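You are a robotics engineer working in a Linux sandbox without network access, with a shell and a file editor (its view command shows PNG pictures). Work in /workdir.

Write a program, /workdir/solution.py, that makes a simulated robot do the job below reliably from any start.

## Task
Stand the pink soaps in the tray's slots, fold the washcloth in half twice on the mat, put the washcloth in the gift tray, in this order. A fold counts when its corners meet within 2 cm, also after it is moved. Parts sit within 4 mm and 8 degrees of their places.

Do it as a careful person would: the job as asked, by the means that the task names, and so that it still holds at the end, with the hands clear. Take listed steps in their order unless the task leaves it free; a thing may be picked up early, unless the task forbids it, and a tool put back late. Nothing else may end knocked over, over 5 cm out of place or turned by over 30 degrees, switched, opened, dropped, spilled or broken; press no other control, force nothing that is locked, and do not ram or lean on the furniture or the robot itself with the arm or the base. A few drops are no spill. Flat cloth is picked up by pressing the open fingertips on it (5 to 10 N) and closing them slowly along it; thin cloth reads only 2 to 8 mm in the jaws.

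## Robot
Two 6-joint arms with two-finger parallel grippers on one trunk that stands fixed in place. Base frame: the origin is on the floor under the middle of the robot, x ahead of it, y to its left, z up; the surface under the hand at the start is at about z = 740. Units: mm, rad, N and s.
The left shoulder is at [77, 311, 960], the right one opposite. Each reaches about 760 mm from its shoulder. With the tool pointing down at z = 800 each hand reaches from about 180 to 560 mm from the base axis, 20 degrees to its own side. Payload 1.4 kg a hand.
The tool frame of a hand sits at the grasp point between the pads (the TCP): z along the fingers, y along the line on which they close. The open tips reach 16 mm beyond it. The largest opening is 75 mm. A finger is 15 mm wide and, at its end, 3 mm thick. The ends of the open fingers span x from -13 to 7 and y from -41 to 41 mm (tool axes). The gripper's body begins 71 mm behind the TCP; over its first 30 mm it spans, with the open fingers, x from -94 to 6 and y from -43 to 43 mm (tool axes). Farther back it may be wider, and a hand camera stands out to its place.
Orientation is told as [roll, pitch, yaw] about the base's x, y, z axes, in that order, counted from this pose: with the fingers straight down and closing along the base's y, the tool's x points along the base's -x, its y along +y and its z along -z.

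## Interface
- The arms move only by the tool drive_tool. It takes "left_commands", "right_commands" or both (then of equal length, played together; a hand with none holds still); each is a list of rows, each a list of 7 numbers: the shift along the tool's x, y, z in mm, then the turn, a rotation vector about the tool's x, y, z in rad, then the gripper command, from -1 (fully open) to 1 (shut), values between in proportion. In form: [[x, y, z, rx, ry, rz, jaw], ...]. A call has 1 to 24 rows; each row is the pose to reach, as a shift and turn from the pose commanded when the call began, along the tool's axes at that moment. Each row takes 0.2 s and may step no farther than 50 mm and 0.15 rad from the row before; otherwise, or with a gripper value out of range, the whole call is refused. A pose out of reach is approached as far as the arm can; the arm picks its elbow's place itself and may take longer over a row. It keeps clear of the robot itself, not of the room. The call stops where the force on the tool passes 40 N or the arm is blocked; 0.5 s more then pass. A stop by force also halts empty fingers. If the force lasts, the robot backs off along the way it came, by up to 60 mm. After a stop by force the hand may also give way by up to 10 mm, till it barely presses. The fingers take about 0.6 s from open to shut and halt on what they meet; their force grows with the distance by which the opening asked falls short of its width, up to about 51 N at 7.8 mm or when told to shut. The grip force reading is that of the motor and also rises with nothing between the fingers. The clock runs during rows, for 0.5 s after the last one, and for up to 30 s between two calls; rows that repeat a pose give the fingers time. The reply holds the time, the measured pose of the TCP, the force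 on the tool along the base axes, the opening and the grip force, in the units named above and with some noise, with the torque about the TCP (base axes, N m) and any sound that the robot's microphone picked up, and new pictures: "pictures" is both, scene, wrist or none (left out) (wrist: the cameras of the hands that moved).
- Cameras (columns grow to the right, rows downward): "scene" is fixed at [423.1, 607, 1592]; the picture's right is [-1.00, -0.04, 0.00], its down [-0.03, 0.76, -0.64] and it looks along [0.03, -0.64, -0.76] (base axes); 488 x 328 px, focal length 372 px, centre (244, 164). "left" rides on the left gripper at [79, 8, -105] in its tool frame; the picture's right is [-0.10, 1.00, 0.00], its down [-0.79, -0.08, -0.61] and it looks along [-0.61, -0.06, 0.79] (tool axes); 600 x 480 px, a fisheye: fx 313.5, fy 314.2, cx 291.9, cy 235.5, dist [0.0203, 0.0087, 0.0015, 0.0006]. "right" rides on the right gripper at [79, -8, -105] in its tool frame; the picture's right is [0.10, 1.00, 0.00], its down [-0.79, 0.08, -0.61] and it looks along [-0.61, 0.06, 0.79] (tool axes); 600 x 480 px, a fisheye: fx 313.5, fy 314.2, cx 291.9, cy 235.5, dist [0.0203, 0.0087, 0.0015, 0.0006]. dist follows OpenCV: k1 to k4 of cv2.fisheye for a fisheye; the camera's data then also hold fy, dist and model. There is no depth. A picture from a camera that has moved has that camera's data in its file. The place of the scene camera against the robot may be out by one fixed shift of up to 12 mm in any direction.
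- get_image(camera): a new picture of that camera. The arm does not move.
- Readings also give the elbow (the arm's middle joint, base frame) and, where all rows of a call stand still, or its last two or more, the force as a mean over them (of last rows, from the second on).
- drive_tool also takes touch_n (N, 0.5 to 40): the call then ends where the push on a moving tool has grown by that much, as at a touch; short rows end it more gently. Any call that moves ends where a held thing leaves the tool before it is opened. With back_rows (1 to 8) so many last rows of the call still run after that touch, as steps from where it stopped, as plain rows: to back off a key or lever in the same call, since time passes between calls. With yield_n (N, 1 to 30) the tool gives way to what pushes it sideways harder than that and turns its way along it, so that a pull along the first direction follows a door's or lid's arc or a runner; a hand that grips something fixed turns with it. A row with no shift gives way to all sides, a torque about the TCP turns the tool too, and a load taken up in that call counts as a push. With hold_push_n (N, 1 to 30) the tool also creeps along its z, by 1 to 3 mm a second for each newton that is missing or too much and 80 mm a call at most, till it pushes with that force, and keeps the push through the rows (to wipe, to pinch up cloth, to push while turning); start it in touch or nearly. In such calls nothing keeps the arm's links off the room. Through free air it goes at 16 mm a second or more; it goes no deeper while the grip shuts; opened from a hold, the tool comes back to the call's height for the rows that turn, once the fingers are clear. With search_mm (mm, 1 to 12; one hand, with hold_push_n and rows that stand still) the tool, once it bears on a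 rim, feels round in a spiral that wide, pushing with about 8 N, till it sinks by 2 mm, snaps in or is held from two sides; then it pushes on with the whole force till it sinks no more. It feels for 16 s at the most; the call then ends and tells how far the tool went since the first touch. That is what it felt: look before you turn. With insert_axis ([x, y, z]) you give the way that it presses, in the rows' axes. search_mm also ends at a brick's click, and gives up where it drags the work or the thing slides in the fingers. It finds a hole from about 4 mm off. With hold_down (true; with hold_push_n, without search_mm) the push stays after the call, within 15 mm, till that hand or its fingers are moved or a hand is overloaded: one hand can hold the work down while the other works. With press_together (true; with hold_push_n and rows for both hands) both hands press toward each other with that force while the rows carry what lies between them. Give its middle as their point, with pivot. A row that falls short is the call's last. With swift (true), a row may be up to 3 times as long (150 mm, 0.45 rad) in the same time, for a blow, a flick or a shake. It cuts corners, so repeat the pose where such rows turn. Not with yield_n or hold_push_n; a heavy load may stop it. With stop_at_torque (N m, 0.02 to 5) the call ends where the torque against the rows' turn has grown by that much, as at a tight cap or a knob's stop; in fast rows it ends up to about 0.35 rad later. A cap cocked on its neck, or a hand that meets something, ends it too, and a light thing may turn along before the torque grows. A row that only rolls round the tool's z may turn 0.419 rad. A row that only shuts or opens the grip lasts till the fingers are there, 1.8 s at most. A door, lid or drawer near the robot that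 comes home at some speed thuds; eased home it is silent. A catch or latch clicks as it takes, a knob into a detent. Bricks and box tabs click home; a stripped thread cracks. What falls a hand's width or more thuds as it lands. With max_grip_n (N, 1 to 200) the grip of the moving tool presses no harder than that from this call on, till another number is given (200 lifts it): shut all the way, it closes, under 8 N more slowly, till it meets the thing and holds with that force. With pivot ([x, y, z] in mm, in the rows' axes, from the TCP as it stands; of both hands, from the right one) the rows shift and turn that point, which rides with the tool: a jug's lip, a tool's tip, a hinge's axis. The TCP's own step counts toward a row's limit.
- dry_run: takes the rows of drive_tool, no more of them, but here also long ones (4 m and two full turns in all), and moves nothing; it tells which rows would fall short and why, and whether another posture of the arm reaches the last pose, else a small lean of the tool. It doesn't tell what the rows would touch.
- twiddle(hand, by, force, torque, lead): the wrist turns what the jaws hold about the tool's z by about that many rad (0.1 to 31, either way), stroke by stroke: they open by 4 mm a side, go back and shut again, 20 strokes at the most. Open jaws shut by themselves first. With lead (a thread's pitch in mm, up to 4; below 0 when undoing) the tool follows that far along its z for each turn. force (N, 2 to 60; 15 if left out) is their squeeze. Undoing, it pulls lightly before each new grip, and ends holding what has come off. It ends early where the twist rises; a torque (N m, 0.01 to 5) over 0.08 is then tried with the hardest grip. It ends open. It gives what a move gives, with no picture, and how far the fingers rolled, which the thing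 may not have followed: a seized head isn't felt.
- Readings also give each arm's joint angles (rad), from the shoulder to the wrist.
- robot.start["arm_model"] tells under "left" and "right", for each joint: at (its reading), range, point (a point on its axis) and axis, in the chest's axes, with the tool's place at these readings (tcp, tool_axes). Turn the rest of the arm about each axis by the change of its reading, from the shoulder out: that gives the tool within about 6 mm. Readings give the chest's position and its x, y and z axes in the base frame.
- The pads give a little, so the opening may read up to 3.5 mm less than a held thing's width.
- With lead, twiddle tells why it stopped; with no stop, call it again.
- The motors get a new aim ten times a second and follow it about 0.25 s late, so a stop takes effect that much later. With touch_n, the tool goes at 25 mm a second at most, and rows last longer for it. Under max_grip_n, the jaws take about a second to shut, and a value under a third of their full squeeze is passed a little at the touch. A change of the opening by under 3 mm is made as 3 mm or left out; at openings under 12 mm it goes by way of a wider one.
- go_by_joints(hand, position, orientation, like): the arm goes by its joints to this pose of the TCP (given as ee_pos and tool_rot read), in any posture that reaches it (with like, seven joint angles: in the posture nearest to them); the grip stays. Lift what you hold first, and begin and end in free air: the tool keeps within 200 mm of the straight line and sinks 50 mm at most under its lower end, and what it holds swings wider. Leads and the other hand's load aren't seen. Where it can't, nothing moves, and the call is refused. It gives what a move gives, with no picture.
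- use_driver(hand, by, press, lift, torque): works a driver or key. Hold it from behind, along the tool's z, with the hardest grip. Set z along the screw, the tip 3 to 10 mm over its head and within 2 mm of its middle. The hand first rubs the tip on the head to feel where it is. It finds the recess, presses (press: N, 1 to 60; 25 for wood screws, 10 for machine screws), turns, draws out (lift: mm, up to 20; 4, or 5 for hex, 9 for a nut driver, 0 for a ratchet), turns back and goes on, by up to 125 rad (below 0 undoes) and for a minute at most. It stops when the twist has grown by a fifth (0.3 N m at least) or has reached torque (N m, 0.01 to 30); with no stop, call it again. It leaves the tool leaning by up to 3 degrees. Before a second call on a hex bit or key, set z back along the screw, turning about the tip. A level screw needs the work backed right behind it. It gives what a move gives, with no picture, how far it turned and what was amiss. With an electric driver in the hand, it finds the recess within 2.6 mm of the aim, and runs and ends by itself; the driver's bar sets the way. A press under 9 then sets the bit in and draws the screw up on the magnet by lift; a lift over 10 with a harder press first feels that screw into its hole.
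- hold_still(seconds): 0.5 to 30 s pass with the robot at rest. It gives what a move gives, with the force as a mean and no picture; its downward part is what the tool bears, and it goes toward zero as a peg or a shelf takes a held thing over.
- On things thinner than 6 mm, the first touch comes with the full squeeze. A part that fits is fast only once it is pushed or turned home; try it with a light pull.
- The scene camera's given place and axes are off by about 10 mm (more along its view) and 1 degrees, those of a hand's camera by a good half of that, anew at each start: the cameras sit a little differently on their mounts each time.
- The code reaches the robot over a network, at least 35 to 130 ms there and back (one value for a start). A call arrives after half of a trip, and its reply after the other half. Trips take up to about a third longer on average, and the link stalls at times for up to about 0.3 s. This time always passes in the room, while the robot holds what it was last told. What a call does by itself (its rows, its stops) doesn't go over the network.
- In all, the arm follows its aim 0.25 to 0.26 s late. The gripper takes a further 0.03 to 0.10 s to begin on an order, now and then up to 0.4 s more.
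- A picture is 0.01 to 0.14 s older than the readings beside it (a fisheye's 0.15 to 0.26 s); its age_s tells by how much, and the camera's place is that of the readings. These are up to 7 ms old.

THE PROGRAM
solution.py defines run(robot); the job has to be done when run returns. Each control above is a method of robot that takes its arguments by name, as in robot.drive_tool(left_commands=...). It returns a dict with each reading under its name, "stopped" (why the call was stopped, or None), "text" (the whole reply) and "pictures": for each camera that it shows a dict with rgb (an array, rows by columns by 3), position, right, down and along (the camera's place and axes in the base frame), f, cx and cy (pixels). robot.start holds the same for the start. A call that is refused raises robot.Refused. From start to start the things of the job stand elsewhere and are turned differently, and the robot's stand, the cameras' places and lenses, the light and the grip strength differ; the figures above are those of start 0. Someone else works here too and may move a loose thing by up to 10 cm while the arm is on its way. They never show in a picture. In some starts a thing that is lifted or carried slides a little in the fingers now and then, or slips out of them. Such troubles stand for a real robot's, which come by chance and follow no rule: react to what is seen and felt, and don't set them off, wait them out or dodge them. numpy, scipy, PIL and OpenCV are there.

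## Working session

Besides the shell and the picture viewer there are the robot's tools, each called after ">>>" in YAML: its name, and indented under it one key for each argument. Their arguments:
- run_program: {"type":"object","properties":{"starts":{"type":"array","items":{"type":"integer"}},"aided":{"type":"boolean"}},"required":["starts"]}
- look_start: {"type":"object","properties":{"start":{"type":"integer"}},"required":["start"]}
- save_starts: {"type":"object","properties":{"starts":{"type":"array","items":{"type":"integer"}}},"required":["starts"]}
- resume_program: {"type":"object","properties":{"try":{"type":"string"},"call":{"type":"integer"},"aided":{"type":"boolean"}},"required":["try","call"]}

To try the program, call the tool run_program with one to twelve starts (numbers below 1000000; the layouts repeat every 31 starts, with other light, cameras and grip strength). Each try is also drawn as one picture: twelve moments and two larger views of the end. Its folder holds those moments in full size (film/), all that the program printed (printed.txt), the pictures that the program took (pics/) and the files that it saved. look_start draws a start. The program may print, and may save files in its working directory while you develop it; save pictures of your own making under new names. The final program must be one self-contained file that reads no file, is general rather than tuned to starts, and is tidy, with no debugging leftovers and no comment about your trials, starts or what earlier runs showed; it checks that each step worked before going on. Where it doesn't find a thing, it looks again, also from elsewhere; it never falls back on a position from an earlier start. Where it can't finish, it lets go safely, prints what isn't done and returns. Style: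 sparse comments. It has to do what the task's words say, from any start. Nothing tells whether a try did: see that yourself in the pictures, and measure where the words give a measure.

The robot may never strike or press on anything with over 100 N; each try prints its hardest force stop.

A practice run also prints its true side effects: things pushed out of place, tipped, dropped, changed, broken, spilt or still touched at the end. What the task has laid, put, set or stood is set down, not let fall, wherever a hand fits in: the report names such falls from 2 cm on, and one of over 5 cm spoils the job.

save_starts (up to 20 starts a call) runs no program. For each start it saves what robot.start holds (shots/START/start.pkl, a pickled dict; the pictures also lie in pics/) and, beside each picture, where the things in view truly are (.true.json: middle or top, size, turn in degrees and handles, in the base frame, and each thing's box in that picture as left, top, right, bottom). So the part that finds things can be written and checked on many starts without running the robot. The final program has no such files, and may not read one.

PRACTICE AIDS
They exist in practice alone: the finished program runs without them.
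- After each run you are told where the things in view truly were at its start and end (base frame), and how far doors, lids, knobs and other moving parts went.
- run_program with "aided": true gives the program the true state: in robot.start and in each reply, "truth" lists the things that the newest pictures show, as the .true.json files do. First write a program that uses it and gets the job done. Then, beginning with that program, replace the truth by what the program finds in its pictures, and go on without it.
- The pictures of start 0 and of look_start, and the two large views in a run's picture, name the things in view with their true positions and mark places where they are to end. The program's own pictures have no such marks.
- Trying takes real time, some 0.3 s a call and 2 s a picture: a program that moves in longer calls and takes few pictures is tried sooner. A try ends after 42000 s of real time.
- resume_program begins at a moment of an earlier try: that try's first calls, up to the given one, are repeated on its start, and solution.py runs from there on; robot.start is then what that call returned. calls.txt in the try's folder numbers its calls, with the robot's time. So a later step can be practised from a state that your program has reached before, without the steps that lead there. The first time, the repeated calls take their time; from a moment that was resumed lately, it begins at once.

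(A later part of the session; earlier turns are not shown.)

```bash
cd /workdir && cat src/h_main.py && cat dev/build.py && cat dev/sum.py && python3 dev/build.py dev && tail -5 solution.py
```

```text
# ---------------------------------------------------------------- the job

def run(robot):
    rig = Rig(robot)
    soaps = Soaps(rig)
    cloth = Washcloth(rig, soaps)
    try:
        Survey(rig).run()
        soaps.run()
        note('SOAPS DONE')  #dev
        cloth.run()
        note('CLOTH DONE', cloth_truth(rig))  #dev
        soaps.recount()
        print("Done.")
    except (Trouble, robot.Refused, ValueError) as trouble:
        note('TROUBLE', trouble)  #dev
        steps = ["standing the soaps in the slots", "folding the washcloth", "laying it in the tray"]
        print("Not done: %s (%s)." % (", ".join(steps[len(soaps.filled) == len(SLOT_YS):]), trouble))
    for step in (soaps.set_aside, rig.draw_back, lambda: rig.park(*rig.arms)):
        with contextlib.suppress(Trouble, robot.Refused):
            step()
import sys,glob,re
mode=sys.argv[1] if len(sys.argv)>1 else 'dev'
parts=[open(f).read() for f in sorted(glob.glob('/workdir/src/*.py'))]
src=''.join(parts)
if mode=='final':
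    src='\n'.join(l for l in src.split('\n') if not l.rstrip().endswith('#dev')).rstrip()+'\n'
else:
    src+='\n'+open('/workdir/dev/hooks.py').read()
    if mode!='dev': src+='\n'+open(mode).read()
compile(src,'solution.py','exec'); open('/workdir/solution.py','w').write(src)
import symtable,builtins
top=symtable.symtable(src,'s','exec'); known={s.get_name() for s in top.get_symbols() if s.is_assigned() or s.is_imported() or s.is_namespace()}|set(dir(builtins)); used=set()
def walk(t):
    for s in t.get_symbols():
        if s.is_global() and s.is_referenced():
            used.add(s.get_name())
            if s.get_name() not in known: print('UNDEFINED',s.get_name(),'in',t.get_name(),t.get_lineno())
    for c in t.get_children(): walk(c)
walk(top)
attrs=set(re.findall(r'def (\w+)',src))|set(re.findall(r'\.(\w+)\b(?=[^\n(]*=)',src))|set(re.findall(r'__dict__|source',src))
for m in set(re.findall(r'\b(?:self|rig|arm|grip|outline|w)\.(\w+)',src))-attrs: print('ATTR?',m)
if mode=='final':
    for n in sorted(set(re.findall(r'def (\w+)',src))|{k for k in known if k.isupper()}):
        if len(re.findall(r'\b'+n+r'\b',src))==1 and n not in ('run','__init__'): print('UNUSED',n)
# one line per try
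import glob,re,sys
for pat in sys.argv[1:]:
  for f in sorted(glob.glob('/workdir/runs/%s*/log.txt'%pat)):
    L=open(f).read().split('\n'); ev=[]
    for l in L:
        m=re.match(r'\[(\d+) (\d+)s\] (.*)',l)
        if not m: continue
        t=m.group(3); sp=re.search(r'span (\d+)',t); sp=sp.group(1) if sp else ''
        if t.startswith('SOAPS DONE'): ev.append('soaps@%s/%ss'%m.group(1,2))
        elif t.startswith('SPREAD'): ev.append('S')
        elif t.startswith('DRAG'): ev.append('D')
        elif t.startswith('PART'): ev.append('p')
        elif t.startswith('FOLD 1'): ev.append('F1@'+m.group(1))
        elif t.startswith('FOLD 2'): ev.append('F2')
        elif t.startswith('stroked'): ev.append('~')
        elif t.startswith('QUARTER'): ev.append('Q'+sp)
        elif t.startswith('  spread'): ev.append('(%s)'%t.split()[1])
        elif t.startswith('STOW'): ev.append('stow%s@%s'%(sp,m.group(1)))
        elif t.startswith('IN TRAY'): ev.append('T'+sp)
        elif t.startswith('patted'): ev.append('P'+sp)
        elif t.startswith('UNFOLD'): ev.append('UNFOLD@'+m.group(1))
        elif t.startswith('SURPRISE'): ev.append('<%s>'%' '.join(t.split()[1:])[:38])
        elif t.startswith('  !'): ev.append('!')
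        elif t.startswith(('JAMMED','SITS HIGH','DRAW TRAY')): ev.append(t[:9].strip())
        elif t.startswith('CLOTH DONE'): ev.append('DONE %s z%s'%(sp,sorted(int(z) for z in re.findall(r',(-?\d+)\)',t))))
        elif t.startswith('TROUBLE'): ev.append(t[:60])
    out=[]
    for e in ev:
        if out and out[-1][0]==e: out[-1][1]+=1
        else: out.append([e,1])
    print(f.split('/')[-2].replace('_start','_'),' '.join(e+('x%d'%n if n>1 else '') for e,n in out))
    L=np.c_[in_frame(frame,C[:,:2]),C[:,2]-MAT_Z]; L=L[norm(L[:,:2]-corner)<70]
    return 'true '+' '.join('(%.0f,%.0f,%.0f)'%tuple(c) for c in L[np.argsort(L[:,2])])
def cloth_only(robot):
    rig,mat=calibrated(robot); soaps=Soaps(rig); soaps.take_stock(); loose=soaps.loose
    return rig,Washcloth(rig,soaps)
```

>>> run_program:
  starts: [174,176,46]
  aided: true

```text
start 174: the program ran to its end; ended at 1979 s after 997 calls; force stops 1, the hardest at 46 N; side effects: none; picture: runs/096_start174/film.png
truly, at the start (base frame, mm): gift tray middle [592.0, -303.0, 756.0], turned 124.0 degrees; guest soap middle [688.0, 168.0, 767.0], turned 155.0 degrees; guest soap middle [394.0, 199.0, 767.0], turned 39.0 degrees; guest soap middle [580.0, 286.0, 767.0], turned -46.0 degrees; guest soap middle [541.0, 206.0, 767.0], turned -91.0 degrees; washcloth middle [441.0, -27.0, 760.0], its own corners [[454.0, -25.0, 745.0], [529.0, -109.0, 745.0], [321.0, -20.0, 745.0], [446.0, 112.0, 746.0]], 40% lying open; mat top [488.0, -40.0, 742.0], turned -90.0 degrees; gift tray top [611.0, -331.0, 746.0], turned 124.0 degrees; brown mailer front wall middle [368.0, 540.0, 741.0], turned to 0.0 degrees (shut 90.0, open 0.0); brown mailer right front ear middle [369.0, 433.0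, 741.0], turned to -0.0 degrees (shut 90.0, open 0.0); brown mailer middle [447.0, 540.0, 741.0], turned -90.0 degrees; brown mailer right outer wall middle [447.0, 424.0, 741.0], turned to -0.0 degrees (shut 90.0, open 0.0); brown mailer left front ear middle [369.0, 647.0, 741.0], turned to -0.0 degrees (shut 90.0, open 0.0); brown mailer right wall top middle [447.0, 393.0, 741.0], turned to -0.0 degrees (shut 90.0, open 0.0); brown mailer right inner wall middle [447.0, 363.0, 741.0], turned to -0.0 degrees (shut 90.0, open 0.0); brown mailer left outer wall middle [447.0, 656.0, 741.0], turned to -0.0 degrees (shut 90.0, open 0.0)
truly, at the end (base frame, mm): gift tray middle [592.0, -303.0, 756.0], turned 124.0 degrees; guest soap middle [477.0, -266.0, 774.0], turned 124.0 degrees; guest soap middle [603.0, -182.0, 774.0], turned -56.0 degrees; guest soap middle [519.0, -239.0, 774.0], turned -57.0 degrees; guest soap middle [561.0, -212.0, 774.0], turned 123.0 degrees; washcloth middle [422.0, -3.0, 748.0], its own corners [[356.0, -142.0, 756.0], [362.0, 135.0, 749.0], [365.0, 136.0, 744.0], [359.0, -140.0, 745.0]], 51% lying open; mat top [488.0, -40.0, 742.0], turned -90.0 degrees; gift tray top [611.0, -331.0, 746.0], turned 124.0 degrees; brown mailer right front ear middle [369.0, 433.0, 741.0], turned to -0.0 degrees (shut 90.0, open 0.0); brown mailer right inner wall middle [447.0, 363.0, 741.0], turned to -0.0 degrees (shut 90.0, open 0.0); brown mailer right wall top middle [447.0, 393.0, 741.0], turned to -0.0 degrees (shut 90.0, open 0.0); brown mailer front wall middle [368.0, 540.0, 741.0], turned to 0.0 degrees (shut 90.0, open 0.0); brown mailer right outer wall middle [447.0, 424.0, 741.0], turned to -0.0 degrees (shut 90.0, open 0.0); banded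 soap bar middle [448.0, 270.0, 755.0], turned -4.0 degrees; brown mailer middle [447.0, 540.0, 741.0], turned -90.0 degrees; brown mailer right back ear middle [525.0, 433.0, 741.0], turned to 0.0 degrees (shut 90.0, open 0.0)
truly, parts that move: brown mailer front wall turns from 90 (shut) to 0 (open) degrees: 0 at the start, 0 to 0 on the way, 0 at the end; brown mailer right front ear turns from 90 (shut) to 0 (open) degrees: -0 at the start, -0 to -0 on the way, -0 at the end; brown mailer right outer wall turns from 90 (shut) to 0 (open) degrees: -0 at the start, -0 to -0 on the way, -0 at the end; brown mailer left front ear turns from 90 (shut) to 0 (open) degrees: -0 at the start, -0 to -0 on the way, -0 at the end; brown mailer right wall top turns from 90 (shut) to 0 (open) degrees: -0 at the start, -0 to -0 on the way, -0 at the end; brown mailer right inner wall turns from 90 (shut) to 0 (open) degrees: -0 at the start, -0 to -0 on the way, -0 at the end; brown mailer left outer wall turns from 90 (shut) to 0 (open) degrees: -0 at the start, -0 to -0 on the way, -0 at the end; brown mailer right back ear turns from 90 (shut) to 0 (open) degrees: 0 at the start, 0 to 0 on the way, 0 at the end
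Not done: folding the washcloth, laying it in the tray (time limit).

start 176: the program ran to its end; ended at 1834 s after 957 calls; force stops 0; side effects: none; picture: runs/096_start176/film.png
truly, at the start (base frame, mm): gift tray middle [303.0, -593.0, 756.0], turned -82.0 degrees; guest soap middle [545.0, -11.0, 767.0], turned -123.0 degrees; guest soap middle [542.0, -143.0, 767.0], turned 89.0 degrees; guest soap middle [602.0, -184.0, 767.0], turned -179.0 degrees; guest soap middle [692.0, -275.0, 767.0], turned -47.0 degrees; washcloth middle [415.0, -320.0, 762.0], its own corners [[443.0, -331.0, 745.0], [418.0, -439.0, 746.0], [325.0, -235.0, 745.0], [519.0, -226.0, 746.0]], 41% lying open; mat top [423.0, -338.0, 742.0], turned -135.0 degrees; gift tray top [298.0, -559.0, 746.0], turned -82.0 degrees; banded soap bar middle [614.0, -91.0, 755.0], turned -49.0 degrees
truly, at the end (base frame, mm): gift tray middle [303.0, -593.0, 757.0], turned -82.0 degrees; guest soap middle [292.0, -689.0, 772.0], turned 98.0 degrees; guest soap middle [391.0, -675.0, 772.0], turned -82.0 degrees; guest soap middle [341.0, -684.0, 772.0], turned 100.0 degrees; guest soap middle [242.0, -696.0, 772.0], turned 98.0 degrees; washcloth middle [295.0, -563.0, 760.0], its own corners [[223.0, -507.0, 751.0], [227.0, -510.0, 775.0], [231.0, -497.0, 771.0], [225.0, -501.0, 766.0]], 26% lying open; mat top [423.0, -338.0, 742.0], turned -135.0 degrees; gift tray top [298.0, -560.0, 747.0], turned -82.0 degrees
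truly, parts that move: brown mailer right inner wall turns from 90 (shut) to 0 (open) degrees: -0 at the start, -0 to -0 on the way, -0 at the end; brown mailer right wall top turns from 90 (shut) to 0 (open) degrees: -0 at the start, -0 to -0 on the way, -0 at the end; brown mailer right front ear turns from 90 (shut) to 0 (open) degrees: -0 at the start, -0 to -0 on the way, -0 at the end; brown mailer right outer wall turns from 90 (shut) to 0 (open) degrees: -0 at the start, -0 to -0 on the way, -0 at the end; brown mailer right back ear turns from 90 (shut) to 0 (open) degrees: 0 at the start, 0 to 0 on the way, 0 at the end; brown mailer front wall turns from 90 (shut) to 0 (open) degrees: 0 at the start, 0 to 0 on the way, 0 at the end; brown mailer right lid wing turns from 90 (shut) to 0 (open) degrees: 0 at the start, 0 to 0 on the way, 0 at the end; brown mailer back wall turns from 90 (shut) to 0 (open) degrees: -0 at the start, -0 to -0 on the way, -0 at the end
Done.

start 46: the program ran to its end; ended at 2176 s after 1117 calls; force stops 0; side effects: none; picture: runs/096_start46/film.png
truly, at the start (base frame, mm): gift tray middle [622.0, -127.0, 756.0], turned 52.0 degrees; guest soap middle [288.0, 223.0, 767.0], turned 139.0 degrees; guest soap middle [364.0, 247.0, 767.0], turned -144.0 degrees; guest soap middle [572.0, 256.0, 767.0], turned -2.0 degrees; guest soap middle [450.0, 233.0, 767.0], turned 148.0 degrees; washcloth middle [341.0, 23.0, 760.0], its own corners [[354.0, 25.0, 745.0], [429.0, -59.0, 745.0], [221.0, 30.0, 745.0], [346.0, 162.0, 746.0]], 40% lying open; mat top [388.0, 10.0, 742.0], turned -90.0 degrees; gift tray top [601.0, -154.0, 747.0], turned 52.0 degrees; banded soap bar middle [348.0, 320.0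, 755.0], turned -4.0 degrees; brown mailer right inner wall middle [347.0, 413.0, 741.0], turned to -0.0 degrees (shut 90.0, open 0.0); brown mailer right wall top middle [347.0, 443.0, 741.0], turned to -0.0 degrees (shut 90.0, open 0.0); brown mailer right outer wall middle [347.0, 474.0, 741.0], turned to -0.0 degrees (shut 90.0, open 0.0); brown mailer right front ear middle [270.0, 483.0, 741.0], turned to -0.0 degrees (shut 90.0, open 0.0); brown mailer right back ear middle [425.0, 483.0, 741.0], turned to 0.0 degrees (shut 90.0, open 0.0); brown mailer right lid wing middle [504.0, 493.0, 741.0], turned to 0.0 degrees (shut 90.0, open 0.0); brown mailer middle [347.0, 590.0, 741.0], turned -90.0 degrees
truly, at the end (base frame, mm): gift tray middle [599.0, -148.0, 757.0], turned 32.0 degrees; guest soap middle [665.0, -76.0, 773.0], turned 33.0 degrees; guest soap middle [720.0, -160.0, 772.0], turned -148.0 degrees; guest soap middle [639.0, -34.0, 773.0], turned -147.0 degrees; guest soap middle [691.0, -118.0, 773.0], turned 32.0 degrees; washcloth middle [493.0, -45.0, 762.0], its own corners [[448.0, -10.0, 759.0], [447.0, -22.0, 762.0], [420.0, 16.0, 751.0], [454.0, 19.0, 754.0]], 21% lying open; mat top [388.0, 10.0, 742.0], turned -90.0 degrees; gift tray top [570.0, -166.0, 747.0], turned 32.0 degrees; banded soap bar middle [346.0, 320.0, 755.0], turned -6.0 degrees; brown mailer right front ear middle [270.0, 483.0, 741.0], turned to -0.0 degrees (shut 90.0, open 0.0); brown mailer right inner wall middle [347.0, 413.0, 741.0], turned to -0.0 degrees (shut 90.0, open 0.0); brown mailer right wall top middle [347.0, 443.0, 741.0], turned to -0.0 degrees (shut 90.0, open 0.0); brown mailer right outer wall middle [347.0, 474.0, 741.0], turned to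 -0.0 degrees (shut 90.0, open 0.0); brown mailer right back ear middle [425.0, 483.0, 741.0], turned to 0.0 degrees (shut 90.0, open 0.0); brown mailer front wall middle [269.0, 590.0, 741.0], turned to 0.0 degrees (shut 90.0, open 0.0); brown mailer middle [347.0, 590.0, 741.0], turned -90.0 degrees
truly, parts that move: brown mailer right inner wall turns from 90 (shut) to 0 (open) degrees: -0 at the start, -0 to -0 on the way, -0 at the end; brown mailer right wall top turns from 90 (shut) to 0 (open) degrees: -0 at the start, -0 to -0 on the way, -0 at the end; brown mailer right outer wall turns from 90 (shut) to 0 (open) degrees: -0 at the start, -0 to -0 on the way, -0 at the end; brown mailer right front ear turns from 90 (shut) to 0 (open) degrees: -0 at the start, -0 to -0 on the way, -0 at the end; brown mailer right back ear turns from 90 (shut) to 0 (open) degrees: 0 at the start, 0 to 0 on the way, 0 at the end; brown mailer right lid wing turns from 90 (shut) to 0 (open) degrees: 0 at the start, 0 to 0 on the way, 0 at the end; brown mailer front wall turns from 90 (shut) to 0 (open) degrees: 0 at the start, 0 to 0 on the way, 0 at the end; brown mailer back wall turns from 90 (shut) to 0 (open) degrees: -0 at the start, -0 to -0 on the way, -0 at the end
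Not done: folding the washcloth, laying it in the tray (time limit).
```

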